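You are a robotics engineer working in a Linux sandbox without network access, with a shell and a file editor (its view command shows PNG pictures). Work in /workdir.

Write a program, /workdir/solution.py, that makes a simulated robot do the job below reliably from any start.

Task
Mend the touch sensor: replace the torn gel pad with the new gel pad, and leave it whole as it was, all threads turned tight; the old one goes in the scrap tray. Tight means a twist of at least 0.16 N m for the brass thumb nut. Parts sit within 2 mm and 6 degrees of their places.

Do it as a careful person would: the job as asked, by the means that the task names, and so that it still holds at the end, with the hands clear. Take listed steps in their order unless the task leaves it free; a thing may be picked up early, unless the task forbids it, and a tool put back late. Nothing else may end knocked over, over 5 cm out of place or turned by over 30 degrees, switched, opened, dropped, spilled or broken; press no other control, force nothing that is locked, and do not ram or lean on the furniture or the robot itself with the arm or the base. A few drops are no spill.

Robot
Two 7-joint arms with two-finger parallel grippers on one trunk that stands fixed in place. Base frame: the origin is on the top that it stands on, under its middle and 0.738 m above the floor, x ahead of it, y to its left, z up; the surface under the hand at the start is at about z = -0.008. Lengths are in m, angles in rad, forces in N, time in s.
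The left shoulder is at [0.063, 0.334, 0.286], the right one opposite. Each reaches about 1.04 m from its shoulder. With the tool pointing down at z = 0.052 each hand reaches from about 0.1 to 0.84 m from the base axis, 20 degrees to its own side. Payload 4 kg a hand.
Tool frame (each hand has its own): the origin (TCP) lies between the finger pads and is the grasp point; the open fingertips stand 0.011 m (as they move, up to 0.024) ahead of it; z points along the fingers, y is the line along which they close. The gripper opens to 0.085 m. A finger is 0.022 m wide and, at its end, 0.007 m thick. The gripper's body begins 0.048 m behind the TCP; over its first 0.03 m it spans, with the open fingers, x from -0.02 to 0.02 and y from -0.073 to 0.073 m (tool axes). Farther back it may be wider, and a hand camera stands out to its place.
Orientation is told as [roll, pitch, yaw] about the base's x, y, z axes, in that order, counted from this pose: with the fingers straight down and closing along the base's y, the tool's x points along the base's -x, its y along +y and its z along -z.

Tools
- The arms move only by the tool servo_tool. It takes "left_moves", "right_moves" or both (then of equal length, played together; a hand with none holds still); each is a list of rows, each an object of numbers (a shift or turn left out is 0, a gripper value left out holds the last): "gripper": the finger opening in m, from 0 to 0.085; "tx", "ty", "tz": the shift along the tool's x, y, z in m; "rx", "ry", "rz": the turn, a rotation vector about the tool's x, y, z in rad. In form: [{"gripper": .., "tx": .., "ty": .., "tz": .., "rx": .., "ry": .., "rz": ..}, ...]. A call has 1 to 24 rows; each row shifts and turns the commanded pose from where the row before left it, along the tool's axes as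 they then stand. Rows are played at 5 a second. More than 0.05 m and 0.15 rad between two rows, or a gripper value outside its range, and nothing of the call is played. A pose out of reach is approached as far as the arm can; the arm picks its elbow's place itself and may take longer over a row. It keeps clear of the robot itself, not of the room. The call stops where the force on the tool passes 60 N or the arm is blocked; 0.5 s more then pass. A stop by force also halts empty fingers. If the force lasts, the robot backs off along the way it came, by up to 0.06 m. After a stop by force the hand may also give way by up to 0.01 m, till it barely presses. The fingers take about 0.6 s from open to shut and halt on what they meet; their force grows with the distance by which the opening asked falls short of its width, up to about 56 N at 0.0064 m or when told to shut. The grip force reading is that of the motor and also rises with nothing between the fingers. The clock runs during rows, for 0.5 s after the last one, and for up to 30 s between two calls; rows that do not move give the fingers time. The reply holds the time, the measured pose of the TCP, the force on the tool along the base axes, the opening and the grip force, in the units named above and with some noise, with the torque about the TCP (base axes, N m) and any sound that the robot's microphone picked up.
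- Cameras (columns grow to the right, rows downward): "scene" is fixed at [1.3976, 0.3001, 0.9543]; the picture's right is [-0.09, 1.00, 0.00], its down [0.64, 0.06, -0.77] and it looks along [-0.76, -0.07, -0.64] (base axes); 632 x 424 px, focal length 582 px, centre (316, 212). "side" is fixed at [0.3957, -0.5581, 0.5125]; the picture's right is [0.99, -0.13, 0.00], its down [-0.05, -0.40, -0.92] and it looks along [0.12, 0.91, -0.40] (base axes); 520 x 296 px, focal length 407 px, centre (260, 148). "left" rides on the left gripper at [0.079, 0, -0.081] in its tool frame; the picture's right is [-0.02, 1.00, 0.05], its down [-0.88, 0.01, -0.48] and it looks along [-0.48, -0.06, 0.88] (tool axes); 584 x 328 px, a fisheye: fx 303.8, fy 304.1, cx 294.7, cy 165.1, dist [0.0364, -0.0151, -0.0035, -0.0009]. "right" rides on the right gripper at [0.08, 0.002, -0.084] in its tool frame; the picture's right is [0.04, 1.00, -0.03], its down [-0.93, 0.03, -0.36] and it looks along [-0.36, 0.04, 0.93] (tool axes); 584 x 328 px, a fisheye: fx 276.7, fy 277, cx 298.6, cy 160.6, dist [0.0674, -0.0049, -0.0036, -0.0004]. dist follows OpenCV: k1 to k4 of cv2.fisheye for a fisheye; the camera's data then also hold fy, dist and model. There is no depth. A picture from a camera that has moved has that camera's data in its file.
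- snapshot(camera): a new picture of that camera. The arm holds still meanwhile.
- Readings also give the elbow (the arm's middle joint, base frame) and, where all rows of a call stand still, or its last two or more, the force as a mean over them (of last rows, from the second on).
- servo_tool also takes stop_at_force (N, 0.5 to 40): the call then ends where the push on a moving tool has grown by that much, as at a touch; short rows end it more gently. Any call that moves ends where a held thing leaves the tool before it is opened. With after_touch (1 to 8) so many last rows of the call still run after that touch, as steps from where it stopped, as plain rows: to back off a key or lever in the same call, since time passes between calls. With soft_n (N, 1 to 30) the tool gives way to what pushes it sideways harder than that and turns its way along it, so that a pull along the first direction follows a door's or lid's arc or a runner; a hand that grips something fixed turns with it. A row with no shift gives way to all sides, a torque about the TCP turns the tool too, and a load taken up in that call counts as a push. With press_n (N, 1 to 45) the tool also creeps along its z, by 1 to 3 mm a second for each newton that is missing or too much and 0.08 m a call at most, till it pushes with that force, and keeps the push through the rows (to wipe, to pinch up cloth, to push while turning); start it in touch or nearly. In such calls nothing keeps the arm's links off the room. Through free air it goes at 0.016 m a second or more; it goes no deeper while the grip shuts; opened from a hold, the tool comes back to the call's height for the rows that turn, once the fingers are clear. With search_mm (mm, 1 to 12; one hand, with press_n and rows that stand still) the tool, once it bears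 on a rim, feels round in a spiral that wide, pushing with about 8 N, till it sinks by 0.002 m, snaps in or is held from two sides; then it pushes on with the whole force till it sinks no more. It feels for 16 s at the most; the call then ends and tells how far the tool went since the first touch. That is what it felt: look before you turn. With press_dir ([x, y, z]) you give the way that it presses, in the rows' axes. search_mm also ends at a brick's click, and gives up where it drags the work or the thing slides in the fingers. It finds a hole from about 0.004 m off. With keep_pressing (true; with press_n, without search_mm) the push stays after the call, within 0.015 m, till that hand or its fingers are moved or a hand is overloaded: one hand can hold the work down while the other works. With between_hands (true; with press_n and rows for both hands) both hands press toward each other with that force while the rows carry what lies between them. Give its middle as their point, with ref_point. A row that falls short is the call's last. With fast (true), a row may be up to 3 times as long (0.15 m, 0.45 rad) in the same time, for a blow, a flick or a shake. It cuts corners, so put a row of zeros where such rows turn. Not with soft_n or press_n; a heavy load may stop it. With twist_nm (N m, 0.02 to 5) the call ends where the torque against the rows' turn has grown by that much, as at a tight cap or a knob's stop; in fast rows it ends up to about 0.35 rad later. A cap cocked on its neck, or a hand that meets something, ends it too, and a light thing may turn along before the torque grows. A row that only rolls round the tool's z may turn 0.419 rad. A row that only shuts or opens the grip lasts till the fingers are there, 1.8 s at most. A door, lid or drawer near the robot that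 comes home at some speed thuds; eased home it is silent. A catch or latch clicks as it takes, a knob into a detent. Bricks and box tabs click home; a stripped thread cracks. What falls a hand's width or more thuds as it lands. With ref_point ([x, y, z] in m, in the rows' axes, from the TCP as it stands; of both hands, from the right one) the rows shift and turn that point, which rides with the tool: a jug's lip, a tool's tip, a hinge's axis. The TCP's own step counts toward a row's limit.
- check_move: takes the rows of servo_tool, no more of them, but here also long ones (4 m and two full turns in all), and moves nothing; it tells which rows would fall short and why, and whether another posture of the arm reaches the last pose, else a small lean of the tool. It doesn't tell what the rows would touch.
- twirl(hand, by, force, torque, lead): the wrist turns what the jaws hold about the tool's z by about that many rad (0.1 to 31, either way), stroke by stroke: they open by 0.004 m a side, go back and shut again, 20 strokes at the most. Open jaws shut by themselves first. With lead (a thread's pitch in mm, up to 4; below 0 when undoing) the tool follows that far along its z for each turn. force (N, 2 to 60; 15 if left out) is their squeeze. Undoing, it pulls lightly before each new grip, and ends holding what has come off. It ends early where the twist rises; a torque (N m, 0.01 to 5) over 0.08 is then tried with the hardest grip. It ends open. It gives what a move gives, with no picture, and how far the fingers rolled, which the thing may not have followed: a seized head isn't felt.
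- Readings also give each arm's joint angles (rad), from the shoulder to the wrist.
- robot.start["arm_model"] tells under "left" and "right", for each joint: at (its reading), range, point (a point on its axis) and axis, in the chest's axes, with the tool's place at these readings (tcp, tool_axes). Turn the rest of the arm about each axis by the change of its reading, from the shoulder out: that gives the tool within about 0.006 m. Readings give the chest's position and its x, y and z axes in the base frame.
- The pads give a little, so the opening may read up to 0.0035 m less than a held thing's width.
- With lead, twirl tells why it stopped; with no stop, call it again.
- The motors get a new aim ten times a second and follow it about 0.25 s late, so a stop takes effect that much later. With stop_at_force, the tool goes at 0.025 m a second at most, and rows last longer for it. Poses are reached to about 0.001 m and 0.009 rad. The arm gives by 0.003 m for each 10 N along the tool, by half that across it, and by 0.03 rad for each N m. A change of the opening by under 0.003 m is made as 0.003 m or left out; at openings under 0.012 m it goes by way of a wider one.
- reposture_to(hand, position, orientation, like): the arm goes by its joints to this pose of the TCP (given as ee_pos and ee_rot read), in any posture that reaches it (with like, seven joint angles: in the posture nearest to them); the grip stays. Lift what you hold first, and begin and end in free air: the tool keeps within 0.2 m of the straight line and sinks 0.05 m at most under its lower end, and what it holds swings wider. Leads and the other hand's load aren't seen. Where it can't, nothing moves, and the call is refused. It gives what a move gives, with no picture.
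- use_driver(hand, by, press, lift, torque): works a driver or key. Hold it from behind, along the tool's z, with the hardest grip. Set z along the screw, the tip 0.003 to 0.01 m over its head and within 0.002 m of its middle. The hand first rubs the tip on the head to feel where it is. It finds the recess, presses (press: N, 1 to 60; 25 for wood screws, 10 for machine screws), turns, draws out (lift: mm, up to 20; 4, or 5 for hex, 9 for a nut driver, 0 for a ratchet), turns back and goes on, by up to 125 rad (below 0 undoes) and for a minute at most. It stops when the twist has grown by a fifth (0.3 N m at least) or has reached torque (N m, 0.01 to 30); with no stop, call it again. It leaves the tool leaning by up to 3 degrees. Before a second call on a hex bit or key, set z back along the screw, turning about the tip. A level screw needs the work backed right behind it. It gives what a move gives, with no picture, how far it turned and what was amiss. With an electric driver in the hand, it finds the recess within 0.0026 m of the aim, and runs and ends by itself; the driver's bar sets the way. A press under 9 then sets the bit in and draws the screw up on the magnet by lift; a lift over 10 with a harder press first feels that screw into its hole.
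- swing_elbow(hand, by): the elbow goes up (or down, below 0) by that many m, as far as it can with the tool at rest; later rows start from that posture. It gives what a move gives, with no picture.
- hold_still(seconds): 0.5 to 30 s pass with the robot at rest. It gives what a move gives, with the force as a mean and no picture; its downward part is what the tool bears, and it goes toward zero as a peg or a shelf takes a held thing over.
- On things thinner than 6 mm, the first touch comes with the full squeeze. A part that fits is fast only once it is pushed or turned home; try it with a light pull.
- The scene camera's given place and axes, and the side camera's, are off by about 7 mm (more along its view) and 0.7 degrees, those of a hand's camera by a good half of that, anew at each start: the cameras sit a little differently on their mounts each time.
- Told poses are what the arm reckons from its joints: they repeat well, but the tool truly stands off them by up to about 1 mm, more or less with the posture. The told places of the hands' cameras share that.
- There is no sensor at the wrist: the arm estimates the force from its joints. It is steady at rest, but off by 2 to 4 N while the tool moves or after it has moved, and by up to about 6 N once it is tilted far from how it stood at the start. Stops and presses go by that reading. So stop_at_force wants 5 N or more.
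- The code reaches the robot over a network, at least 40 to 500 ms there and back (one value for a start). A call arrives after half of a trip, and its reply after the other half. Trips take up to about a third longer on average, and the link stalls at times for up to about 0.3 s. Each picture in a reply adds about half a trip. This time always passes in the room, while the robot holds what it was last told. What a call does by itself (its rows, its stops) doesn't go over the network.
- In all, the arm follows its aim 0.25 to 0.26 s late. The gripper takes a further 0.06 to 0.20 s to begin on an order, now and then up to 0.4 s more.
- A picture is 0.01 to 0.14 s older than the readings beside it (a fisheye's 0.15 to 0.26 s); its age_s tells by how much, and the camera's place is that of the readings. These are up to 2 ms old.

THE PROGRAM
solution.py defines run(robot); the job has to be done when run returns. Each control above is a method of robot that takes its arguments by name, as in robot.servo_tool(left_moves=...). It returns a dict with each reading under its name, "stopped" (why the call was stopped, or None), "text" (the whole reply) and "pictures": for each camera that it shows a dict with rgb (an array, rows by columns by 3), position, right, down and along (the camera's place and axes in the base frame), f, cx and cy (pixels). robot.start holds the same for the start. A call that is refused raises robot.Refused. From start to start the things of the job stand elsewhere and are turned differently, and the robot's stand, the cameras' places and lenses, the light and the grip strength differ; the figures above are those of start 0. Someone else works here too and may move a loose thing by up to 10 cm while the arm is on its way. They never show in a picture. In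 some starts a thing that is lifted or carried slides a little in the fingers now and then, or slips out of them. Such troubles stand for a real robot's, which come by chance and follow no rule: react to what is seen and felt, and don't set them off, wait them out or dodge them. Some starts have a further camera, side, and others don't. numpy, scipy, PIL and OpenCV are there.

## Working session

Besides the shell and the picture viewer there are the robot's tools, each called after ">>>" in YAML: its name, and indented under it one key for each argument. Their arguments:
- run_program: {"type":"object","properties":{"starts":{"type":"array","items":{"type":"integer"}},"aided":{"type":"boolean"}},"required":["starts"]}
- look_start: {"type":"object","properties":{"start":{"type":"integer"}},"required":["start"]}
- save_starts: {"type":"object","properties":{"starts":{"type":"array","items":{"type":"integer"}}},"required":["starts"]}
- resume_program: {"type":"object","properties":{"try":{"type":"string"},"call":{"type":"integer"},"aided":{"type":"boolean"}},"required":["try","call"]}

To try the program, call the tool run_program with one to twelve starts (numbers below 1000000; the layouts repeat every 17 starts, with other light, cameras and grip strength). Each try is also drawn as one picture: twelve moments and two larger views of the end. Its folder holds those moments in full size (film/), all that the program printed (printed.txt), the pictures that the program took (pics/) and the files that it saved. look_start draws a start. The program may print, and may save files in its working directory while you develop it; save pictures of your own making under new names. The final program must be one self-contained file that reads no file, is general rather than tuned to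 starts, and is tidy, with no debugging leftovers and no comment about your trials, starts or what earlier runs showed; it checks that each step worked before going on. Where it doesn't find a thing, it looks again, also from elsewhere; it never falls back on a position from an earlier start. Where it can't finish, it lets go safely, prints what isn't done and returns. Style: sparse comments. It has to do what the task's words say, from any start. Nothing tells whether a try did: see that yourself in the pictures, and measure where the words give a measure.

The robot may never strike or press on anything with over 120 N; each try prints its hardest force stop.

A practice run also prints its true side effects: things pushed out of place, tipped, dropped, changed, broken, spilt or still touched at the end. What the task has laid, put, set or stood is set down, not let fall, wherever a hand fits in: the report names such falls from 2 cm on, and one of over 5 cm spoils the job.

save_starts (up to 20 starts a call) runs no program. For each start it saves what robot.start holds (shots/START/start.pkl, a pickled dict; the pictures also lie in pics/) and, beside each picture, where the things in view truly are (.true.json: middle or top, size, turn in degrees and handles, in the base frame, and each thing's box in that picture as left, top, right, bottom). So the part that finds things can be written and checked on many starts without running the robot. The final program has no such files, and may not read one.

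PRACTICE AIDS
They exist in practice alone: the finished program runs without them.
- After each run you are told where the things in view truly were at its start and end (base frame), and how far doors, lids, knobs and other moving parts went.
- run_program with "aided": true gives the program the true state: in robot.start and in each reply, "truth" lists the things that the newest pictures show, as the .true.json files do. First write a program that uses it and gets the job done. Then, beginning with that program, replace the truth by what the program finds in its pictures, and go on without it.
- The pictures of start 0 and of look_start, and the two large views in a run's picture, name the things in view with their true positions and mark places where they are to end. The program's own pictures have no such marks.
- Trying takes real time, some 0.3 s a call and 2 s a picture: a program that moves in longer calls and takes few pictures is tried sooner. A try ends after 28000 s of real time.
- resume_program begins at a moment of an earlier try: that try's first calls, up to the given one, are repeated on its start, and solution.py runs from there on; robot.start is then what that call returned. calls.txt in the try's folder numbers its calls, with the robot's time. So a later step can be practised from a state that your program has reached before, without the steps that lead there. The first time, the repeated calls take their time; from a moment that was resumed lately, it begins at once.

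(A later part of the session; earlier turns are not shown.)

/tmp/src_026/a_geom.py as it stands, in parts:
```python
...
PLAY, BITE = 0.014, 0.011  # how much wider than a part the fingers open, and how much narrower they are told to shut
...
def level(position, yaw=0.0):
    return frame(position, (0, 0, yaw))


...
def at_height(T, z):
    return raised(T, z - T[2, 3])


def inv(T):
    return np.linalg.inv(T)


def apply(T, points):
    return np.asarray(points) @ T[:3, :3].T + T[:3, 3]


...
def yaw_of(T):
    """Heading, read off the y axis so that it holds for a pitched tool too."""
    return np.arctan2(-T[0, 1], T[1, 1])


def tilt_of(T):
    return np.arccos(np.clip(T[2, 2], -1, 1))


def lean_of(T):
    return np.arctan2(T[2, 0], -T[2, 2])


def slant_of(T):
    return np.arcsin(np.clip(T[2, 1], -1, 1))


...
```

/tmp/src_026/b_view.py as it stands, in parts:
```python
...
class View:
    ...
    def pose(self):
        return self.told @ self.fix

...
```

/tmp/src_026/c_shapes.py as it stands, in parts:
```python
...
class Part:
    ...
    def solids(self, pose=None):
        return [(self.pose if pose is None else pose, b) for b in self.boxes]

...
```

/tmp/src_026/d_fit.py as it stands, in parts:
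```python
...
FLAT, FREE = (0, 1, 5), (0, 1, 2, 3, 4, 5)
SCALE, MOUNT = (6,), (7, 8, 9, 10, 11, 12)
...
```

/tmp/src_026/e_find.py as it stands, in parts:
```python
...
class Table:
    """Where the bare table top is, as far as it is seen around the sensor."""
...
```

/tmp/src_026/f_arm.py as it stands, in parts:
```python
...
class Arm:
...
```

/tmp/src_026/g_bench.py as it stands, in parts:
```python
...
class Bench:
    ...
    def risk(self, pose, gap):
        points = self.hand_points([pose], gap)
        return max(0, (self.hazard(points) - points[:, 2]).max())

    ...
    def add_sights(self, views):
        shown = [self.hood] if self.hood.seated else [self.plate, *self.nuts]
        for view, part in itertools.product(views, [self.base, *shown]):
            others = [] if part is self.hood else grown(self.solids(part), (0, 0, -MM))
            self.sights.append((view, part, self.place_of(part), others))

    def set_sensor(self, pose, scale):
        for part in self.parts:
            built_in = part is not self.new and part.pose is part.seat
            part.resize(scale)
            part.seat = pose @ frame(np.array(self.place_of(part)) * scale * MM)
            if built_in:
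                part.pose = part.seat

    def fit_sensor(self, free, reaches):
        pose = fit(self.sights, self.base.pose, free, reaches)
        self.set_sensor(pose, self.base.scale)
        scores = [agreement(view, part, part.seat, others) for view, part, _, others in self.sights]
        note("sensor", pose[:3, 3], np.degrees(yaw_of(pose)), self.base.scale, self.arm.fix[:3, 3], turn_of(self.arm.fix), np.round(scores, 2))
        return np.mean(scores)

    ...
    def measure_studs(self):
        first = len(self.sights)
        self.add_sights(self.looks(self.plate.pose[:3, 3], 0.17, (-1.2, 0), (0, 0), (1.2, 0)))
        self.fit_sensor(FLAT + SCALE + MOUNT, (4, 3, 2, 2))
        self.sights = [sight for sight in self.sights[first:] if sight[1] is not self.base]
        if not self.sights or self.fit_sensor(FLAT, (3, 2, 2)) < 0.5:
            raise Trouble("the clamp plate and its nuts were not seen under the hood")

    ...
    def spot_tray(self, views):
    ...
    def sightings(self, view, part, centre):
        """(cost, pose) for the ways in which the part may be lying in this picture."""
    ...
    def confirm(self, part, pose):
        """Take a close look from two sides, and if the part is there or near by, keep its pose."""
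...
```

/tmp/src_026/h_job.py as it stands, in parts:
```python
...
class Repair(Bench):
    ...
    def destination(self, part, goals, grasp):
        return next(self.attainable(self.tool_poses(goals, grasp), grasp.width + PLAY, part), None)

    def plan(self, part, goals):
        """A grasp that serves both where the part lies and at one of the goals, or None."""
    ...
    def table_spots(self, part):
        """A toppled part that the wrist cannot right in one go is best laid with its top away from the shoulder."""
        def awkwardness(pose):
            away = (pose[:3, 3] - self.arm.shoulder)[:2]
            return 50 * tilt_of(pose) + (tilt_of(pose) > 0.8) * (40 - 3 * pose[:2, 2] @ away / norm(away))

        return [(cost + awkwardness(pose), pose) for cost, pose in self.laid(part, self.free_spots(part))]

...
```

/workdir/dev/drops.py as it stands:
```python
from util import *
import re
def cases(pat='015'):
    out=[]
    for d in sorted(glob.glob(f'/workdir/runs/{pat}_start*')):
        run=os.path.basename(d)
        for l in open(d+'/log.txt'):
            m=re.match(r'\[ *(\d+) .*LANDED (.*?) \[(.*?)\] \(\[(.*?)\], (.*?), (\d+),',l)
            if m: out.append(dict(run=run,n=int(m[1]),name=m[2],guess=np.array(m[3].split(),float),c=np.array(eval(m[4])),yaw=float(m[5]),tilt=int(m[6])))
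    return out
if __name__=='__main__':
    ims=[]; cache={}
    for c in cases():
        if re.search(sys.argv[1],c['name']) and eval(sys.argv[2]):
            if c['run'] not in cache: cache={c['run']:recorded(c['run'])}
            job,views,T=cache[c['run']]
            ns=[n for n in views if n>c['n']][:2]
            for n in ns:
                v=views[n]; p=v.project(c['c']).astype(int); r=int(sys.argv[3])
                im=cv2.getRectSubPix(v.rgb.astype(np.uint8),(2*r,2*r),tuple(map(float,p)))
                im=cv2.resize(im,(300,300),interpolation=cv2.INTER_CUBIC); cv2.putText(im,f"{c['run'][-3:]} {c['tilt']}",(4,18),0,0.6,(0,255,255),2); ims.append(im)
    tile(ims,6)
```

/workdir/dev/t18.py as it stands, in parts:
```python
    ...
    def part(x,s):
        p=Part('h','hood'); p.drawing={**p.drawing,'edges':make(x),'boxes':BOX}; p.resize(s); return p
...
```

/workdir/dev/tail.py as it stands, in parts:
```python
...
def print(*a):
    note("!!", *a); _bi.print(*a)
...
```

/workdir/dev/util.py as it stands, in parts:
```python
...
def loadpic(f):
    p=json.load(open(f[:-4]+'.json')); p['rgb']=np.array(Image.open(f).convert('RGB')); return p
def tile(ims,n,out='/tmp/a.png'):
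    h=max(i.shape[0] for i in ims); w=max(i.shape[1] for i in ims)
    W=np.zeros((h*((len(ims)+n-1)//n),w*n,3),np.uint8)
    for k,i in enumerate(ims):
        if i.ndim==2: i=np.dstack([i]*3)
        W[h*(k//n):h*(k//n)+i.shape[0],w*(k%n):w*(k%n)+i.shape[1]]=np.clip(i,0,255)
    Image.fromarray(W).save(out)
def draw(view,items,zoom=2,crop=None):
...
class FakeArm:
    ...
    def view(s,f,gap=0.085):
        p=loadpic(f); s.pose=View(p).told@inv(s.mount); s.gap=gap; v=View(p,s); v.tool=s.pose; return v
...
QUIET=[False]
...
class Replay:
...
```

>>> run_program:
  starts: [161,162,163,164,166,170,171,172,173,174,175,176]

```text
start 161: the program ran to its end; ended at 1464 s after 398 calls; force stops 0; side effects: none; picture: runs/026_start161/film.png
truly, at the start (base frame, m): new gel pad middle [0.727, 0.504, 0.007], turned -15.0 degrees; dust hood middle [0.547, 0.422, 0.074], turned 51.0 degrees; scrap tray top [0.492, 0.221, -0.001], turned 50.0 degrees; leaflet middle [0.264, 0.556, 0.139], turned 44.0 degrees; scrap tray middle [0.492, 0.221, 0.009], turned 50.0 degrees
truly, at the end (base frame, m): new gel pad middle [0.547, 0.422, 0.058], turned 51.0 degrees; dust hood middle [0.547, 0.422, 0.074], turned 51.0 degrees; torn gel pad middle [0.491, 0.221, 0.011], turned -10.0 degrees; scrap tray top [0.492, 0.221, -0.001], turned 50.0 degrees
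dust hood: the fingers missed it
The sensor is mended, and the torn pad is in the scrap tray.

start 162: the program ran to its end; ended at 1565 s after 403 calls; force stops 0; side effects: none; picture: runs/026_start162/film.png
truly, at the start (base frame, m): new gel pad middle [0.776, 0.506, 0.002], turned -173.0 degrees; dust hood middle [0.651, 0.345, 0.067], turned 41.0 degrees; scrap tray top [0.501, 0.148, -0.006], turned 18.0 degrees; leaflet middle [0.432, 0.485, 0.126], turned 30.0 degrees; scrap tray middle [0.501, 0.148, 0.004], turned 18.0 degrees
truly, at the end (base frame, m): new gel pad middle [0.651, 0.345, 0.052], turned -139.0 degrees; dust hood middle [0.651, 0.345, 0.067], turned 41.0 degrees; torn gel pad middle [0.501, 0.148, 0.006], turned -13.0 degrees; scrap tray top [0.501, 0.148, -0.006], turned 18.0 degrees
clamp plate: stopped in row 8 (left hand): the held thing left the tool; the commanded pose is now the measured one
The sensor is mended, and the torn pad is in the scrap tray.

start 163: the program ran to its end; ended at 1329 s after 390 calls; force stops 0; side effects: none; picture: runs/026_start163/film.png
truly, at the start (base frame, m): new gel pad middle [0.527, 0.596, 0.008], turned 78.0 degrees; dust hood middle [0.575, 0.415, 0.083], turned 52.0 degrees; scrap tray top [0.433, 0.23, -0.001], turned 55.0 degrees; leaflet middle [0.344, 0.618, 0.137], turned 61.0 degrees; scrap tray middle [0.433, 0.23, 0.009], turned 55.0 degrees
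truly, at the end (base frame, m): new gel pad middle [0.575, 0.416, 0.065], turned 52.0 degrees; dust hood middle [0.575, 0.415, 0.083], turned 52.0 degrees; torn gel pad middle [0.433, 0.231, 0.012], turned -5.0 degrees; scrap tray top [0.433, 0.23, -0.001], turned 55.0 degrees
second thumb nut: the fingers missed it
The sensor is mended, and the torn pad is in the scrap tray.

start 164: the program ran to its end; ended at 1264 s after 373 calls; force stops 0; side effects: none; picture: runs/026_start164/film.png
truly, at the start (base frame, m): new gel pad middle [0.274, -0.577, 0.01], turned 60.0 degrees; dust hood middle [0.336, -0.449, 0.076], turned -46.0 degrees; scrap tray top [0.196, -0.259, 0.002], turned -70.0 degrees; leaflet middle [0.546, -0.274, 0.124], turned -56.0 degrees; scrap tray middle [0.196, -0.259, 0.012], turned -70.0 degrees
truly, at the end (base frame, m): new gel pad middle [0.336, -0.448, 0.061], turned -46.0 degrees; dust hood middle [0.336, -0.449, 0.076], turned -47.0 degrees; torn gel pad middle [0.196, -0.258, 0.014], turned 20.0 degrees; scrap tray top [0.196, -0.259, 0.002], turned -70.0 degrees
The sensor is mended, and the torn pad is in the scrap tray.

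start 166: the program ran to its end; ended at 1360 s after 427 calls; force stops 0; side effects: none; picture: runs/026_start166/film.png
truly, at the start (base frame, m): new gel pad middle [0.71, 0.489, 0.009], turned 81.0 degrees; dust hood middle [0.609, 0.386, 0.083], turned 45.0 degrees; scrap tray top [0.54, 0.197, 0.0], turned 37.0 degrees; leaflet middle [0.328, 0.507, 0.139], turned 30.0 degrees; scrap tray middle [0.54, 0.197, 0.011], turned 37.0 degrees
truly, at the end (base frame, m): new gel pad middle [0.61, 0.386, 0.066], turned 45.0 degrees; dust hood middle [0.609, 0.386, 0.083], turned 45.0 degrees; torn gel pad middle [0.541, 0.197, 0.013], turned -22.0 degrees; scrap tray top [0.54, 0.197, 0.0], turned 37.0 degrees
clamp plate: stopped in row 3 (left hand): the held thing left the tool; the commanded pose is now the measured one
The sensor is mended, and the torn pad is in the scrap tray.

start 170: the program ran to its end; ended at 1610 s after 484 calls; force stops 0; side effects: none; picture: runs/026_start170/film.png
truly, at the start (base frame, m): new gel pad middle [0.598, 0.289, 0.004], turned -59.0 degrees; dust hood middle [0.498, 0.207, 0.074], turned 40.0 degrees; scrap tray top [0.275, 0.183, -0.004], turned 34.0 degrees; leaflet middle [0.444, 0.464, 0.121], turned 38.0 degrees; scrap tray middle [0.275, 0.183, 0.007], turned 34.0 degrees
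truly, at the end (base frame, m): new gel pad middle [0.498, 0.207, 0.057], turned 40.0 degrees; dust hood middle [0.498, 0.207, 0.074], turned 40.0 degrees; torn gel pad middle [0.276, 0.183, 0.008], turned -26.0 degrees; scrap tray top [0.275, 0.183, -0.004], turned 34.0 degrees
dust hood: stopped in row 13 (left hand): the held thing left the tool; the commanded pose is now the measured one
light ring: stopped in row 7 (left hand): the held thing left the tool; the commanded pose is now the measured one
light ring: it is not seen where it should be
light ring: stopped in row 8 (left hand): the held thing left the tool; the commanded pose is now the measured one
The sensor is mended, and the torn pad is in the scrap tray.

start 171: the program ran to its end; ended at 1218 s after 368 calls; force stops 0; side effects: none; picture: runs/026_start171/film.png
truly, at the start (base frame, m): new gel pad middle [0.652, 0.484, 0.007], turned 101.0 degrees; dust hood middle [0.554, 0.3, 0.078], turned 48.0 degrees; scrap tray top [0.421, 0.086, -0.002], turned 47.0 degrees; scrap tray middle [0.421, 0.086, 0.008], turned 47.0 degrees; leaflet middle [0.385, 0.497, 0.132], turned 57.0 degrees
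truly, at the end (base frame, m): new gel pad middle [0.555, 0.3, 0.061], turned 48.0 degrees; dust hood middle [0.554, 0.3, 0.078], turned 48.0 degrees; torn gel pad middle [0.421, 0.086, 0.011], turned -43.0 degrees; scrap tray top [0.421, 0.086, -0.002], turned 47.0 degrees
The sensor is mended, and the torn pad is in the scrap tray.

start 172: the program ran to its end; ended at 1334 s after 362 calls; force stops 0; side effects: none; picture: runs/026_start172/film.png
truly, at the start (base frame, m): new gel pad middle [0.054, 0.07, 0.01], turned -155.0 degrees; dust hood middle [0.162, -0.005, 0.079], turned 130.0 degrees; scrap tray top [0.271, -0.175, 0.001], turned 157.0 degrees; scrap tray middle [0.271, -0.175, 0.011], turned 157.0 degrees
truly, at the end (base frame, m): dust hood middle [0.162, -0.005, 0.079], turned 130.0 degrees; torn gel pad middle [0.272, -0.176, 0.014], turned 127.0 degrees; scrap tray top [0.271, -0.175, 0.001], turned 157.0 degrees
The sensor is mended, and the torn pad is in the scrap tray.

start 173: the program ran to its end; ended at 1421 s after 562 calls; force stops 0; side effects: none; picture: runs/026_start173/film.png
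truly, at the start (base frame, m): new gel pad middle [0.745, 0.341, 0.003], turned 66.0 degrees; dust hood middle [0.59, 0.299, 0.068], turned 41.0 degrees; scrap tray top [0.405, 0.148, -0.004], turned 48.0 degrees; leaflet middle [0.419, 0.45, 0.131], turned 41.0 degrees; scrap tray middle [0.405, 0.148, 0.007], turned 48.0 degrees
truly, at the end (base frame, m): new gel pad middle [0.745, 0.341, 0.003], turned 66.0 degrees; light ring middle [0.59, 0.299, 0.049], turned 41.0 degrees; clamp plate middle [0.602, 0.375, 0.015], turned 38.0 degrees; brass thumb nut middle [0.559, 0.163, -0.001], turned 43.0 degrees; brass thumb nut middle [0.635, 0.207, -0.001], turned -4.0 degrees; dust hood middle [0.26, 0.058, 0.024], turned -49.0 degrees; torn gel pad middle [0.59, 0.299, 0.053], turned 41.0 degrees; scrap tray top [0.405, 0.148, -0.004], turned 48.0 degrees
clamp plate: stopped in row 6 (left hand): the held thing left the tool; the commanded pose is now the measured one
clamp plate: stopped in row 5 (left hand): the arm was blocked (forearm on something outside); the commanded pose is now the measured one
clamp plate: stopped in row 3 (left hand): the arm was blocked; the commanded pose is now the measured one
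clamp plate: stopped in row 6 (left hand): the arm was blocked (forearm on something outside); the commanded pose is now the measured one
clamp plate: stopped in row 6 (left hand): the arm was blocked (forearm on something outside); the commanded pose is now the measured one
clamp plate: stopped in row 5 (left hand): the arm was blocked (forearm on something outside); the commanded pose is now the measured one
clamp plate: stopped in row 6 (left hand): the arm was blocked (forearm on something outside); the commanded pose is now the measured one
clamp plate: something is in the hand's way
clamp plate: something is in the hand's way
clamp plate: stopped in row 5 (left hand): the arm was blocked (forearm on something outside); the commanded pose is now the measured one
clamp plate: stopped in row 8 (left hand): the arm was blocked (forearm on something outside); the commanded pose is now the measured one
Stopped: the clamp plate was not found. Not done: take off the clamp plate; take off the light ring; put the torn gel pad in the scrap tray; fit the new gel pad; fit the light ring; fit the clamp plate; fit the second thumb nut; fit the first thumb nut; fit the dust hood.

start 174: the program ran to its end; ended at 1507 s after 418 calls; force stops 0; side effects: none; picture: runs/026_start174/film.png
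truly, at the start (base frame, m): new gel pad middle [0.601, 0.404, 0.004], turned 54.0 degrees; dust hood middle [0.486, 0.305, 0.068], turned 46.0 degrees; scrap tray top [0.331, 0.193, -0.004], turned 11.0 degrees; leaflet middle [0.362, 0.569, 0.131], turned 41.0 degrees; scrap tray middle [0.331, 0.193, 0.007], turned 11.0 degrees
truly, at the end (base frame, m): new gel pad middle [0.486, 0.305, 0.053], turned 46.0 degrees; dust hood middle [0.486, 0.305, 0.068], turned 46.0 degrees; torn gel pad middle [0.33, 0.193, 0.008], turned -19.0 degrees; scrap tray top [0.33, 0.193, -0.004], turned 11.0 degrees
light ring: stopped in row 11 (left hand): the held thing left the tool; the commanded pose is now the measured one
dust hood: it is not seen where it should be
The sensor is mended, and the torn pad is in the scrap tray.

start 175: the program ran to its end; ended at 1625 s after 479 calls; force stops 0; side effects: none; picture: runs/026_start175/film.png
truly, at the start (base frame, m): new gel pad middle [0.549, 0.465, 0.006], turned 112.0 degrees; dust hood middle [0.447, 0.285, 0.076], turned 47.0 degrees; scrap tray top [0.368, 0.054, -0.002], turned 71.0 degrees; leaflet middle [0.304, 0.542, 0.135], turned 49.0 degrees; scrap tray middle [0.368, 0.054, 0.008], turned 71.0 degrees
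truly, at the end (base frame, m): new gel pad middle [0.447, 0.285, 0.06], turned -133.0 degrees; dust hood middle [0.447, 0.285, 0.076], turned 47.0 degrees; torn gel pad middle [0.367, 0.054, 0.01], turned -49.0 degrees; scrap tray top [0.368, 0.054, -0.002], turned 71.0 degrees
new gel pad: it lies badly in the fingers
light ring: the fingers missed it
light ring: it lies badly in the fingers
dust hood: stopped in row 3 (left hand): the held thing left the tool; the commanded pose is now the measured one
The sensor is mended, and the torn pad is in the scrap tray.

start 176: the program ran to its end; ended at 1312 s after 381 calls; force stops 0; side effects: none; picture: runs/026_start176/film.png
truly, at the start (base frame, m): new gel pad middle [0.672, 0.23, 0.006], turned -131.0 degrees; dust hood middle [0.541, 0.237, 0.07], turned 41.0 degrees; scrap tray top [0.397, 0.063, -0.001], turned 49.0 degrees; leaflet middle [0.4, 0.517, 0.119], turned 56.0 degrees; scrap tray middle [0.397, 0.063, 0.009], turned 49.0 degrees
truly, at the end (base frame, m): new gel pad middle [0.541, 0.237, 0.055], turned -138.0 degrees; dust hood middle [0.541, 0.237, 0.07], turned 42.0 degrees; torn gel pad middle [0.398, 0.064, 0.01], turned -40.0 degrees; scrap tray top [0.397, 0.063, -0.001], turned 49.0 degrees
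second thumb nut: the fingers missed it
The sensor is mended, and the torn pad is in the scrap tray.
```

View /workdir/runs/026_start173/film.png

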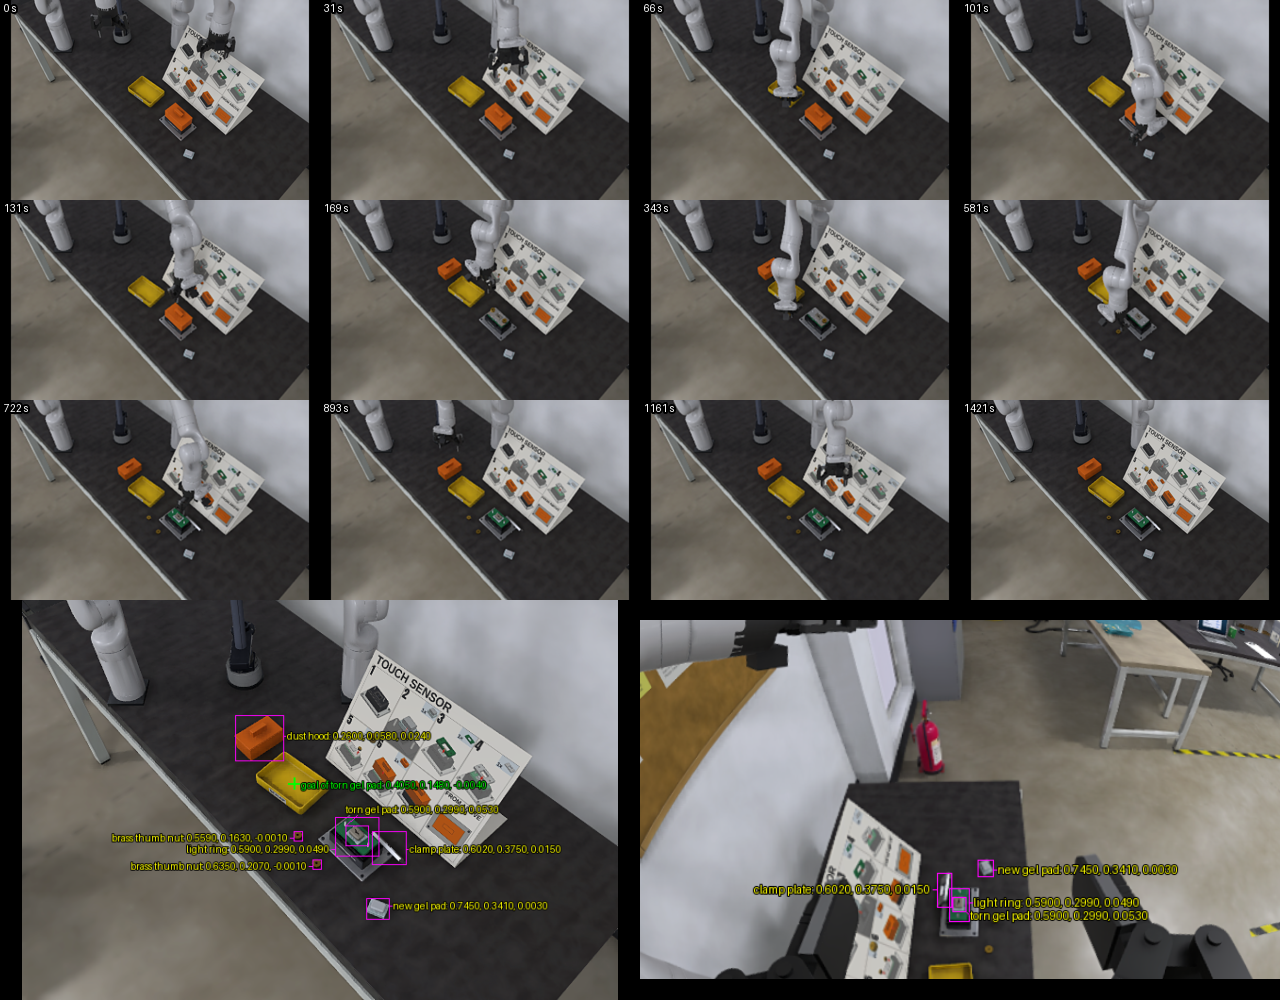

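```bash
cd /workdir; ls runs/026_start173/pics | grep png | tr '\n' ' '; echo; grep -v check_move runs/026_start173/calls.txt | sed -n '100,330p' | awk '{printf "%s %s %s | ", $1,$2,$4}'; cat runs/026_start173/pics/$(ls runs/026_start173/pics | grep json | tail -1)
```

```text
000_left.png 000_right.png 000_scene.png 000_side.png 009_left.png 014_left.png 020_left.png 024_left.png 029_left.png 034_left.png 040_left.png 054_left.png 060_left.png 066_left.png 073_left.png 082_left.png 099_left.png 105_left.png 110_left.png 114_left.png 121_left.png 142_left.png 147_left.png 175_left.png 181_left.png 193_left.png 198_left.png 201_left.png 205_left.png 208_left.png 213_left.png 225_left.png 230_left.png 242_left.png 247_left.png 260_left.png 265_left.png 278_left.png 283_left.png 296_left.png 301_left.png 312_left.png 317_left.png 331_left.png 336_left.png 340_left.png 344_left.png 348_left.png 352_left.png 356_left.png 360_left.png 365_left.png 369_left.png 386_left.png 391_left.png 395_left.png 399_left.png 403_left.png 407_left.png 411_left.png 415_left.png 420_left.png 424_left.png 428_left.png 433_left.png 445_left.png 450_left.png 454_left.png 458_left.png 462_left.png 473_left.png 478_left.png 482_left.png 486_left.png 490_left.png 495_left.png 499_left.png 503_left.png 509_left.png 513_left.png 516_left.png 523_left.png 527_left.png 532_left.png 536_left.png 540_left.png 545_left.png 549_left.png 553_left.png 556_left.png 560_left.png 564_left.png 568_left.png 572_left.png 576_left.png 581_left.png 585_left.png 589_left.png 593_left.png 598_left.png 604_left.png 
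128 513.6 servo_tool | 129 515.8 servo_tool | 130 516.8 servo_tool | 131 551.5 twirl | 132 552.8 servo_tool | 133 556.8 servo_tool | 135 561.4 servo_tool | 136 565.3 servo_tool | 137 567.1 servo_tool | 138 570.6 servo_tool | 139 574.6 servo_tool | 140 576.2 servo_tool | 141 577.9 servo_tool | 142 579.5 servo_tool | 144 581.3 servo_tool | 145 581.5 snapshot | 149 586.8 servo_tool | 150 588.4 servo_tool | 151 588.6 snapshot | 152 590.5 servo_tool | 153 592.9 servo_tool | 154 594.6 servo_tool | 155 598.6 servo_tool | 157 601.1 servo_tool | 158 602.8 servo_tool | 159 604.4 servo_tool | 161 608.1 servo_tool | 162 609.6 servo_tool | 163 609.9 snapshot | 165 616.6 servo_tool | 166 618.1 servo_tool | 167 618.4 snapshot | 169 625.0 servo_tool | 170 625.2 snapshot | 172 633.6 servo_tool | 173 635.2 servo_tool | 174 635.4 snapshot | 176 639.9 servo_tool | 177 640.2 snapshot | 179 648.0 servo_tool | 180 650.3 servo_tool | 181 650.6 snapshot | 184 659.5 servo_tool | 185 661.6 swing_elbow | 186 663.7 servo_tool | 187 666.1 servo_tool | 188 667.8 servo_tool | 189 669.3 servo_tool | 190 670.9 servo_tool | 192 674.4 servo_tool | 193 674.6 snapshot | 195 681.6 servo_tool | 196 683.2 servo_tool | 197 683.4 snapshot | 200 692.5 servo_tool | 201 694.7 swing_elbow | 202 696.9 servo_tool | 203 699.0 servo_tool | 204 700.4 servo_tool | 205 701.9 servo_tool | 206 703.5 servo_tool | 208 706.9 servo_tool | 209 707.1 snapshot | 211 714.1 servo_tool | 212 715.6 swing_elbow | 213 717.2 servo_tool | 214 717.5 snapshot | 217 726.4 servo_tool | 218 728.7 swing_elbow | 219 730.8 servo_tool | 220 733.2 servo_tool | 221 735.0 servo_tool | 222 736.7 servo_tool | 223 738.5 servo_tool | 225 741.9 servo_tool | 226 742.2 snapshot | 228 749.1 servo_tool | 229 750.7 swing_elbow | 230 752.2 servo_tool | 231 752.5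 snapshot | 234 761.2 servo_tool | 235 763.4 swing_elbow | 236 765.5 servo_tool | 237 767.9 servo_tool | 238 769.6 servo_tool | 239 771.2 servo_tool | 240 772.9 servo_tool | 242 776.4 servo_tool | 243 776.6 snapshot | 245 783.6 servo_tool | 246 785.5 swing_elbow | 247 787.1 servo_tool | 248 787.3 snapshot | 251 796.3 servo_tool | 252 799.0 swing_elbow | 253 801.2 servo_tool | 254 803.3 servo_tool | 255 805.0 servo_tool | 256 806.8 servo_tool | 257 808.3 servo_tool | 259 811.8 servo_tool | 260 812.0 snapshot | 262 819.0 servo_tool | 263 820.3 swing_elbow | 264 821.8 servo_tool | 265 822.1 snapshot | 268 830.7 servo_tool | 269 833.3 servo_tool | 270 835.8 servo_tool | 271 837.7 servo_tool | 272 839.2 servo_tool | 273 841.0 servo_tool | 275 844.5 servo_tool | 276 844.7 snapshot | 278 851.7 servo_tool | 279 853.3 servo_tool | 280 853.5 snapshot | 283 862.3 servo_tool | 284 863.9 servo_tool | 285 867.0 servo_tool | 286 868.8 servo_tool | 287 870.2 servo_tool | 288 871.7 servo_tool | 289 873.3 servo_tool | 291 878.8 servo_tool | 292 883.2 servo_tool | 293 885.1 servo_tool | 294 885.4 snapshot | 296 891.5 servo_tool | 297 893.0 servo_tool | 298 893.3 snapshot | 300 898.9 servo_tool | 301 900.7 servo_tool | 302 900.9 snapshot | 304 905.7 servo_tool | 305 907.3 servo_tool | 306 907.5 snapshot | 308 912.8 servo_tool | 309 914.3 servo_tool | 310 914.6 snapshot | 312 919.3 servo_tool | 313 920.9 servo_tool | 314 921.1 snapshot | 316 926.4 servo_tool | 317 927.9 servo_tool | 318 928.2 snapshot | 320 935.0 servo_tool | 321 936.5 servo_tool | 322 936.8 snapshot | 324 944.3 servo_tool | 325 945.8 servo_tool | 326 946.1 snapshot | 328 951.8 servo_tool | 329 953.4 servo_tool | 330 953.6 snapshot | 333 961.4 servo_tool | 334 963.0 servo_tool | 335 965.7 servo_tool | 336 967.4 servo_tool |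 337 968.7 servo_tool | 338 970.1 servo_tool | 339 971.5 servo_tool | 340 973.2 servo_tool | 341 974.8 servo_tool | 343 980.7 servo_tool | 345 986.2 servo_tool | 346 988.1 servo_tool | 347 988.4 snapshot | 349 994.4 servo_tool | 350 996.6 servo_tool | 351 996.8 snapshot | 353 1002.4 servo_tool | 354 1004.1 servo_tool | 355 1004.4 snapshot | 357 1009.1 servo_tool | 358 1010.7 servo_tool | 359 1010.9 snapshot | 361 1016.3 servo_tool | 362 1017.9 servo_tool | 363 1018.1 snapshot | 365 1022.8 servo_tool | 366 1024.4 servo_tool | 367 1024.7 snapshot | 369 1030.0 servo_tool | 370 1031.5 servo_tool | 371 1031.8 snapshot | 373 1037.7 servo_tool | 374 1039.3 servo_tool | 375 1039.5 snapshot | 377 1046.6 servo_tool | 378 1048.1 servo_tool | 379 1048.4 snapshot | 381 1055.5 servo_tool | 382 1057.1 servo_tool | 383 1057.3 snapshot | 385 1064.5 servo_tool | 386 1066.0 servo_tool | 387 1066.3 snapshot | 389 1072.0 servo_tool | 390 1073.4 swing_elbow | 391 1075.0 servo_tool | 392 1075.2 snapshot | 395 1082.9 servo_tool | 396 1084.9 swing_elbow | 397 1087.1 servo_tool | 398 1089.2 servo_tool | 399 1091.0 servo_tool | 400 1092.5 servo_tool | 401 1094.3 servo_tool | 403 1097.7 servo_tool | 404 1098.0 snapshot | 406 1103.9 servo_tool | 407 1105.5 servo_tool | 408 1105.7 snapshot | 410 1114.3 servo_tool | 411 1116.0 servo_tool | 412 1116.3 snapshot | 414 1120.5 servo_tool | 415 1122.2 servo_tool | 416 1122.5 snapshot | 418 1129.4 servo_tool | 419 1131.0 servo_tool | 420 1131.2 snapshot | 423 1140.3 servo_tool | 424 1142.8 servo_tool | 425 1145.6 servo_tool | 426 1147.8 servo_tool | 427 1149.4 servo_tool | 428 1151.1 servo_tool | 430 1154.6 servo_tool | 431 1154.8 snapshot | {"position": [0.6181, 0.5332, 0.2557], "right": [0.9996, 0.0124, -0.024], "down": [0.0139, -0.998, 0.0623], "along": [-0.0232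, -0.0626, -0.9977], "f": 307.7, "cx": 294.5, "cy": 159.4, "fy": 308.0, "dist": [0.0425, -0.0182, 0.0003, -0.0009], "model": "fisheye", "age_s": 0.23}
```

```bash
cd /workdir; python3 - <<'E'
import cv2,numpy as np,glob
fs=[f'runs/026_start173/pics/{n}_left.png' for n in (193,198,208,213,225,230)]
ims=[cv2.imread(f) for f in fs]
cv2.imwrite('/tmp/a.png',np.vstack([np.hstack(ims[:3]),np.hstack(ims[3:])]))
E
```

```text
(no output)
```

View /tmp/a.png

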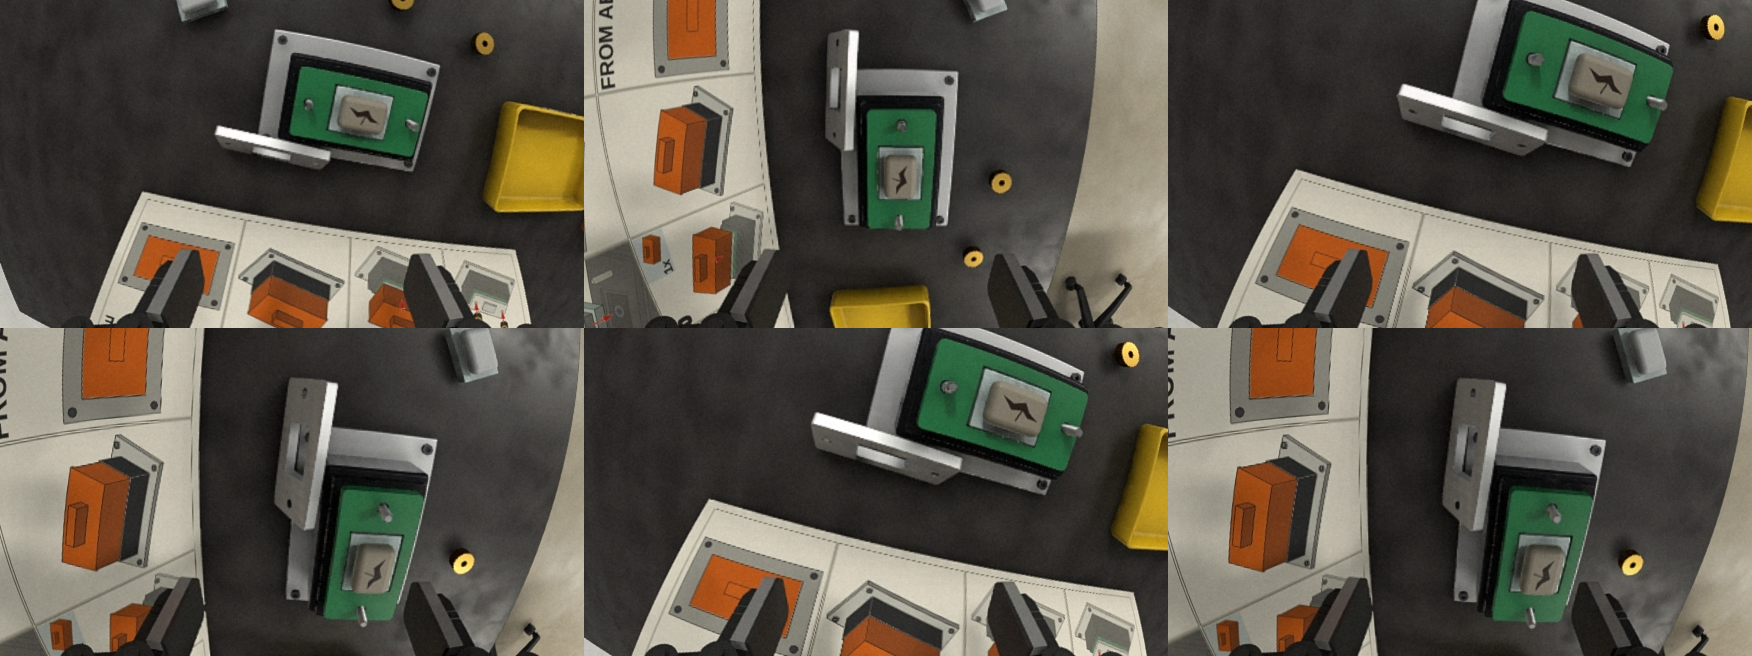

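```bash
cd /workdir; grep -h -A3 "   risk" runs/01[6-9]*/log.txt runs/02*/log.txt | grep risk | awk '{print $NF}' | sort -n | tr '\n' ' '; echo; grep -l "   risk" runs/01[6-9]*/log.txt runs/02*/log.txt; grep -H "blocked\|in the hand's way" runs/01[5-9]*/log.txt runs/02*/log.txt | cut -c1-200; echo; grep -H "confirm clamp\|confirm light" runs/01[5-9]*/log.txt runs/02*/log.txt | cut -c1-160; cat dev/drop4.py; cat dev/t8.py
```

```text
0.0055 0.0082 0.0126 0.0135 0.0140 0.0144 0.0224 0.0225 0.0233 0.0233 0.0234 0.0239 0.0249 0.0258 0.0259 0.0260 0.0272 0.0300 0.0424 
runs/018_start139/log.txt
runs/020_start113/log.txt
runs/021_start108/log.txt
runs/021_start118/log.txt
runs/020_start110/log.txt:[169  527.4] !! first thumb nut: stopped in row 6 (left hand): the arm was blocked (upper arm on something outside); the commanded pose is now the measured one
runs/020_start113/log.txt:[152  403.6] !! first thumb nut: something is in the hand's way
runs/021_start112/log.txt:[636 1227.3] !! dust hood: something is in the hand's way

runs/018_start136/log.txt:[183  738.8]    confirm clamp plate [ 0.252  -0.0183 -0.0086] [-86.1283   0.    ]
runs/018_start138/log.txt:[169  646.8]    confirm clamp plate [ 0.334  -0.1371  0.0168] [96.0582 20.5463]
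runs/018_start138/log.txt:[195  688.3]    confirm clamp plate [0.2065 0.1284 0.0325] [132.8405  44.436 ]
runs/019_start139/log.txt:[185  667.5]    confirm light ring [ 0.3202  0.0137 -0.0083] [-50.6694   0.    ]
runs/022_start153/log.txt:[297  956.9]    confirm clamp plate [ 0.3278 -0.0511 -0.0083] [-50.3343   0.    ]
runs/022_start160/log.txt:[290  896.0]    confirm clamp plate [ 0.6192  0.5421 -0.0028] [7.1021 0.    ]
runs/022_start165/log.txt:[275  988.6]    confirm light ring [ 0.3866  0.0122 -0.0069] [-5.543  0.   ]
runs/022_start167/log.txt:[290  951.8]    confirm clamp plate [ 0.5987  0.1518 -0.0036] [43.5566  0.    ]
runs/022_start169/log.txt:[201  746.5]    confirm clamp plate [ 0.631   0.4283 -0.003 ] [2.1344 0.    ]


def _truth(robot, name):
    for _, _, d in robot.calls[::-1]:
        t = [(t["centre"], t["tilt"]) for t in d.get("truth") or [] if t["name"] == name and "centre" in t]
        if t: return t
def _run(robot):
    job = Repair(robot); rng = np.random.default_rng(int(np.asarray(robot.start["pictures"]["scene"]["rgb"]).sum()))
    job.survey(); job.take_off(job.hood); job.measure_studs()
    def drop(part):
        job.lift()
        side = max((-1, 1), key=lambda s: job.table.read(job.table.inside, apply(job.base.pose, [(0, s * 0.1, 0)]))[0])
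        y = rng.uniform(0.04, 0.058) if part is job.hood else rng.uniform(0.033, 0.046)
        z = rng.uniform(0.095, 0.11)
        job.carry([(0, job.base.pose @ level((rng.uniform(-0.02, 0.02), side * y, z), a + rng.uniform(-0.3, 0.3))) for a in (0, np.pi)], 0.0)
        job.arm.grip(job.grasp.width + 0.02)
        raise Trouble("dropped (test)")
    dead = set()
    for part in [job.hood, job.new] * 4:
        if part in dead or _time.time() - _T0 > 1500: continue
        note("=== drop", part.name)
        try:
            try:
                job.take_stock(); job.arm.untangle()
                grasp = job.plan(part, job.table_spots(part)); job.inspect(part, grasp); job.pick(part, grasp); drop(part)
            except Trouble as e:
                print(e); job.free_hand()
            job.take_stock()
            print("LANDED", part.name, apply(part.pose, part.middle), round(np.degrees(tilt_of(part.pose))), _truth(robot, part.name))
            if not job.set_aside(part): job.take_off(part)
            print("RECOVERED", part.name, _truth(robot, part.name))
        except Lost as e:
            print("LOST", e, _truth(robot, part.name)); dead.add(part); part.strayed = False; job.free_hand()
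# offline: sightings + confirm on the recorded drops
from drops import *
def prepared(run):
    job,views,T=recorded(run); L=open(f'/workdir/runs/{run}/log.txt').read().split('\n')
    l=[x for x in L if '] sensor' in x][-1]; v=[float(x) for x in re.findall(r'-?\d+\.\d*(?:e-?\d+)?',l.split('sensor')[1])]
    job.arm.fix[:]=frame(v[5:8],v[8:11]); job.set_sensor(level(v[:3],np.radians(v[3])),v[4])
    n0=int([x for x in L if '=== bring' in x][0][1:4]); ns=sorted(views); n1=int([x for x in L if '] tray' in x][0][1:4]); sv=[views[n] for n in [n for n in ns if n<=n1][-3:]+[n for n in ns if n<=n0][-2:]]
    QUIET[0]=True; job.spot_tray(sv); QUIET[0]=False
    t=T['new gel pad']; job.new.pose=level([*t['centre'][:2],job.ground],np.radians(t['yaw']))
    job.table=Table(sv,job.base.pose,job.solids()); return job,views
def update(job,views,n,c):
    by={p.name:p for p in job.parts}; part=by[c['name']]; nuts=[]
    for m in sorted(views):
        if m>n+8: break
        for t in views[m].truth:
            p=by.get(t['name'])
            if t['name']=='brass thumb nut' and m>=n-12:
                if norm(np.subtract(t['centre'],c['c']))>0.01 and all(norm(np.subtract(t['centre'],x))>0.01 for x in nuts): nuts.append(t['centre'])
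            elif p:
                p.pose=level(np.array(t['centre'])-p.middle,np.radians(t['yaw']))
                if norm((p.pose-p.seat)[:3,3])<0.003: p.pose=p.seat
    for p,x in zip([p for p in job.nuts if p is not part],nuts+[[2,2,0]]*2):
        p.pose=level(np.array(x)-p.middle)
    part.pose=level(c['guess']); return part
if __name__=='__main__':
    last=None; ims=[]
    for c in cases():
        if not(re.search(sys.argv[1],c['name']) and eval(sys.argv[2])) or c['c'][2]<-0.1: continue
        if c['run']!=last: job,views=prepared(c['run']); last=c['run']
        part=update(job,views,c['n'],c); far=[views[n] for n in sorted(views) if n<=c['n']][-3:]; near=[views[n] for n in sorted(views) if n>c['n']][:2]
        QUIET[0]=len(sys.argv)<5; t0=time.time(); ranks=[]; start=None
        for v in far:
            S=cheapest(job.sightings(v,part,c["guess"])); r=[k for k,T in enumerate(S) if norm((apply(T,part.middle)-c['c'])[:2])<0.02]
            ranks.append(r[0] if r else None)
            if r: start=S[r[0]]; break
        t1=time.time(); job.looks=lambda *a:near
        ok=job.confirm(part,start if start is not None else level(c['c']-part.middle)); e=apply(part.pose,part.middle)-c['c']
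        print(c['run'][-3:],c['name'],c['tilt'],'ranks',ranks,'confirm',ok,np.round(e/MM,1),round(np.degrees(tilt_of(part.pose))),[round(float(agreement(v,part,part.pose,job.solids(part))),2) for v in near],'%.0f+%.0fs'%(t1-t0,time.time()-t1),flush=True)
        dt=abs(np.degrees(tilt_of(part.pose))-c['tilt'])
        if not ok or norm(e)>0.004 or min(dt,abs(180-c['tilt']-np.degrees(tilt_of(part.pose))) if part.kind in('plate','ring') else 999)>10:
            if not ok: part.pose=level(c['c']-part.middle)
            ims+=[cv2.resize(draw(v,[(part,part.pose,job.solids(part))],3,300 if part.size[0]<0.06 else 750),(300,300)) for v in near]
    if ims: tile(ims,6,sys.argv[3])
```

```bash
cd /workdir; grep -n '"nut", "pad"\|"hood"\|failed_grasps\|shunned' src/*.py; cat > dev/t23.py <<'E'
# offline state of 026_start173 from its pictures
import sys; sys.path.insert(0,'/workdir/dev')
import util
from util import *
def state():
    r=Replay('022_start156'); job=Repair(r); job.arm=job.main_arm=job.arms[0]
    D='/workdir/runs/026_start173/pics/'
    st=dict(r.start); st['pictures']={'left':loadpic(D+'000_left.png')}
    fa=FakeArm(st,'left'); fa.fix=job.arm.fix; job.arm.mount=fa.mount
    V=lambda *ns:[fa.view(D+'%03d_left.png'%n) for n in ns]
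    QUIET[0]=True
    job.set_sensor(level((0.59,0.299,-0.008),np.radians(41)),0.94)
    views=V(9,14,20); job.add_sights(views); job.fit_sensor(FLAT+(2,)+SCALE+MOUNT,(16,12,8,5,3,2,2))
    job.add_sights(V(24,29,34,40)); job.fit_sensor(FLAT+(2,)+SCALE+MOUNT,(8,5,3,2,2))
    job.set_sensor(at_height(job.base.pose,-0.0078),job.base.scale); QUIET[0]=False; job.fit_sensor(FLAT+SCALE+MOUNT,(5,3,2,2))
    job.spot_tray(views); job.new.pose=level((0.745,0.341,job.ground),np.radians(66))
    job.table=Table(views+V(66,73),job.base.pose,job.solids())
    job.hood.pose=level((0.26,0.058,job.ground),np.radians(-49))
    job.looks=lambda *a:V(105,110,114); job.measure_studs(); del job.looks
    job.nuts[0].pose=level((0.559,0.163,job.ground)); job.nuts[1].pose=level((0.635,0.207,job.ground))
    return job,V
if __name__=='__main__':
    job,V=state(); part=job.plate; ims=[]
    job.arm.can_follow=lambda p:True
    for n in (193,198,201,205):
        S=job.sightings(V(n)[0],part,job.base.pose[:3,3])
    for ns in ((208,213),(225,230)):
        near=V(*ns); job.looks=lambda *a:near
        print(job.confirm(part,level((0.602,0.375,0.01))))
        ims+=[draw(v,[(part,part.pose,job.solids(part))],2,400) for v in near]
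        t=time.time(); g=job.plan(part,job.table_spots(part)); print('time',time.time()-t)
        if g:
            T=part.pose@g.pose; print(g.width,T[:3,3],'yaw',np.degrees(yaw_of(T)),lean_of(T),slant_of(T),'risk',job.risk(T,g.width+PLAY),'wrist',apply(T,Arm.WRIST))
            T=job.destination(part,job.table_spots(part),g); print(' to',T[:3,3],'yaw',np.degrees(yaw_of(T)),lean_of(T),slant_of(T),'risk',job.risk(T,g.width+PLAY),'tilt',tilt_of(T@inv(g.pose)))
    tile(ims,4)
E
python3 dev/t23.py
```

```text
src/c_shapes.py:64:    "hood": dict(
src/c_shapes.py:154:        depths = [6 * MM] if self.kind == "hood" else np.linspace(6 * MM, 0.01 - self.size[0] / 3, 3)
src/c_shapes.py:166:        shifts = (0, 5 * MM, -5 * MM) if self.kind in ("nut", "pad") and not to_turn else [0]
src/g_bench.py:9:        self.base, self.hood = Part("base", "base"), Part("dust hood", "hood")
src/g_bench.py:14:        self.sights, self.shunned = [], []
src/g_bench.py:92:        self.shunned.append((level(self.arm.pose[:3, 3]), box(0.05, 0.05, -MM, 0)))
src/g_bench.py:246:        free = table.mask & (tops(table.grid, grown(solids + self.shunned, table.CELL)) < -0.5)
src/h_job.py:6:        self.failed_grasps = []
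src/h_job.py:25:            return sum(apart(pose, T) < 0.012 and turn_between(pose, T) < 0.3 for T in self.failed_grasps)
src/h_job.py:68:        as_it_was = part.kind not in ("nut", "pad")
src/h_job.py:81:        return part.seated and (part.fastened or part.kind not in ("nut", "hood"))
src/h_job.py:123:        self.failed_grasps.append(pose)
src/h_job.py:133:        self.failed_grasps, part.missed = [], []
src/h_job.py:199:        if self.sag() > (3 * MM if part.kind in ("nut", "pad") else part.proud):
sensor [ 0.59    0.299  -0.0078] 41.0000 0.9400 [0. 0. 0.] [0. 0. 0.] [0. 0. 0. 0. 0. 0. 0. 0. 0. 0. 0. 0. 0. 0.]
tray [ 0.4016  0.1438 -0.0038] 47.4127 [0.1644 0.1151]
sensor [ 0.59    0.299  -0.0078] 41.0000 0.9400 [0. 0. 0.] [0. 0. 0.] [0. 0. 0. 0. 0. 0. 0. 0. 0. 0. 0. 0. 0. 0. 0. 0. 0. 0. 0. 0. 0. 0. 0. 0. 0. 0.]
sensor [ 0.59    0.299  -0.0078] 41.0000 0.9400 [0. 0. 0.] [0. 0. 0.] [0. 0. 0. 0. 0. 0. 0. 0. 0.]
numpy/_core/fromnumeric.py:3860: RuntimeWarning: Mean of empty slice.
  return _methods._mean(a, axis=axis, dtype=dtype,
numpy/_core/_methods.py:144: RuntimeWarning: invalid value encountered in divide
  ret = ret.dtype.type(ret / rcount)
Traceback (most recent call last):
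  File "/workdir/dev/t23.py", line 23, in <module>
    job,V=state(); part=job.plate; ims=[]
          ~~~~~^^
  File "/workdir/dev/t23.py", line 19, in state
    job.looks=lambda *a:V(105,110,114); job.measure_studs(); del job.looks
                                        ~~~~~~~~~~~~~~~~~^^
  File "/workdir/src/g_bench.py", line 201, in measure_studs
    raise Trouble("the clamp plate and its nuts were not seen under the hood")
util.Trouble: the clamp plate and its nuts were not seen under the hood
```

```bash
cd /workdir; sed -i "s/; st\['pictures'\]={'left':loadpic(D+'000_left.png')}//" dev/t23.py; python3 dev/t23.py
```

```text
sensor [ 0.5895  0.2984 -0.0078] 40.9824 0.9334 [-0.0044 -0.     -0.0021] [ 0.0021  0.0003 -0.0039] [1.   0.99 1.   0.92 1.   0.98 0.98 0.92 0.99 0.97 0.98 0.93 1.   0.93]
tray [ 0.4028  0.1469 -0.0038] 47.6283 [0.1651 0.1156]
sensor [ 0.5895  0.2985 -0.0078] 40.9394 0.9342 [-0.0042 -0.     -0.0023] [ 0.0018 -0.0005 -0.0035] [1.   0.99 1.   0.92 1.   0.97 0.99 0.9  0.99 0.93 0.98 0.93 0.99 0.91 0.98 0.94 0.69 0.9  0.98 0.99 0.66 0.87 0.98 0.98 0.7  0.92]
sensor [ 0.5896  0.2987 -0.0078] 40.9461 0.9342 [-0.0042 -0.     -0.0023] [ 0.0018 -0.0005 -0.0035] [0.95 0.67 0.93 0.99 0.61 0.9  0.99 0.6  0.95]
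   likeliest 1 clamp plate [((0.83), ([0.5911, 0.298 , 0.06  ]), 11), ((0.59), ([ 0.4185,  0.3757, -0.0041]), 0), ((0.49), ([0.6014, 0.3699, 0.0094]), 55)]
   likeliest 1 clamp plate [((0.93), ([0.5907, 0.3001, 0.0531]), 7), ((0.91), ([0.7817, 0.2318, 0.0137]), 57), ((0.9), ([0.7813, 0.2315, 0.0137]), 57)]
   likeliest 1 clamp plate [((0.96), ([0.7519, 0.2153, 0.0343]), 58), ((0.96), ([0.7618, 0.2079, 0.0146]), 58), ((0.96), ([0.7722, 0.2174, 0.0151]), 58)]
   likeliest 1 clamp plate [((0.57), ([0.6267, 0.2745, 0.0615]), 10), ((0.5), ([0.6459, 0.2529, 0.075 ]), 57)]
   likeliest 1 clamp plate []
False
time 1.0730979442596436
0.04858085699806056 [0.5896 0.2987 0.0767] yaw -139.05389396574344 0.0 0.0 risk 0 wrist [0.5896 0.2987 0.3867]
 to [0.6645 0.4184 0.015 ] yaw 130.94610603425656 0.0 0.0 risk 0 tilt 0.0
   likeliest 1 clamp plate [((0.52), ([0.6032, 0.3617, 0.0289]), 59)]
   likeliest 2 clamp plate [((0.9), ([0.6023, 0.3743, 0.0162]), 61), ((0.9), ([0.6023, 0.3743, 0.0162]), 61)]
   confirm clamp plate [0.6043 0.3717 0.0144] [37.738 61.047]
True
   risk 0.0636
time 0.9486503601074219
0.02942878837382515 [0.5669 0.3677 0.036 ] yaw 127.74269657700118 0.6654712729121552 -4.525003736178614e-05 risk 0.0635957111143931 wrist [0.4498 0.5191 0.2799]
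 to [0.6615 0.4054 0.0199] yaw 130.9461060342566 -0.39999999999999997 0.0 risk 0 tilt 0.0
```

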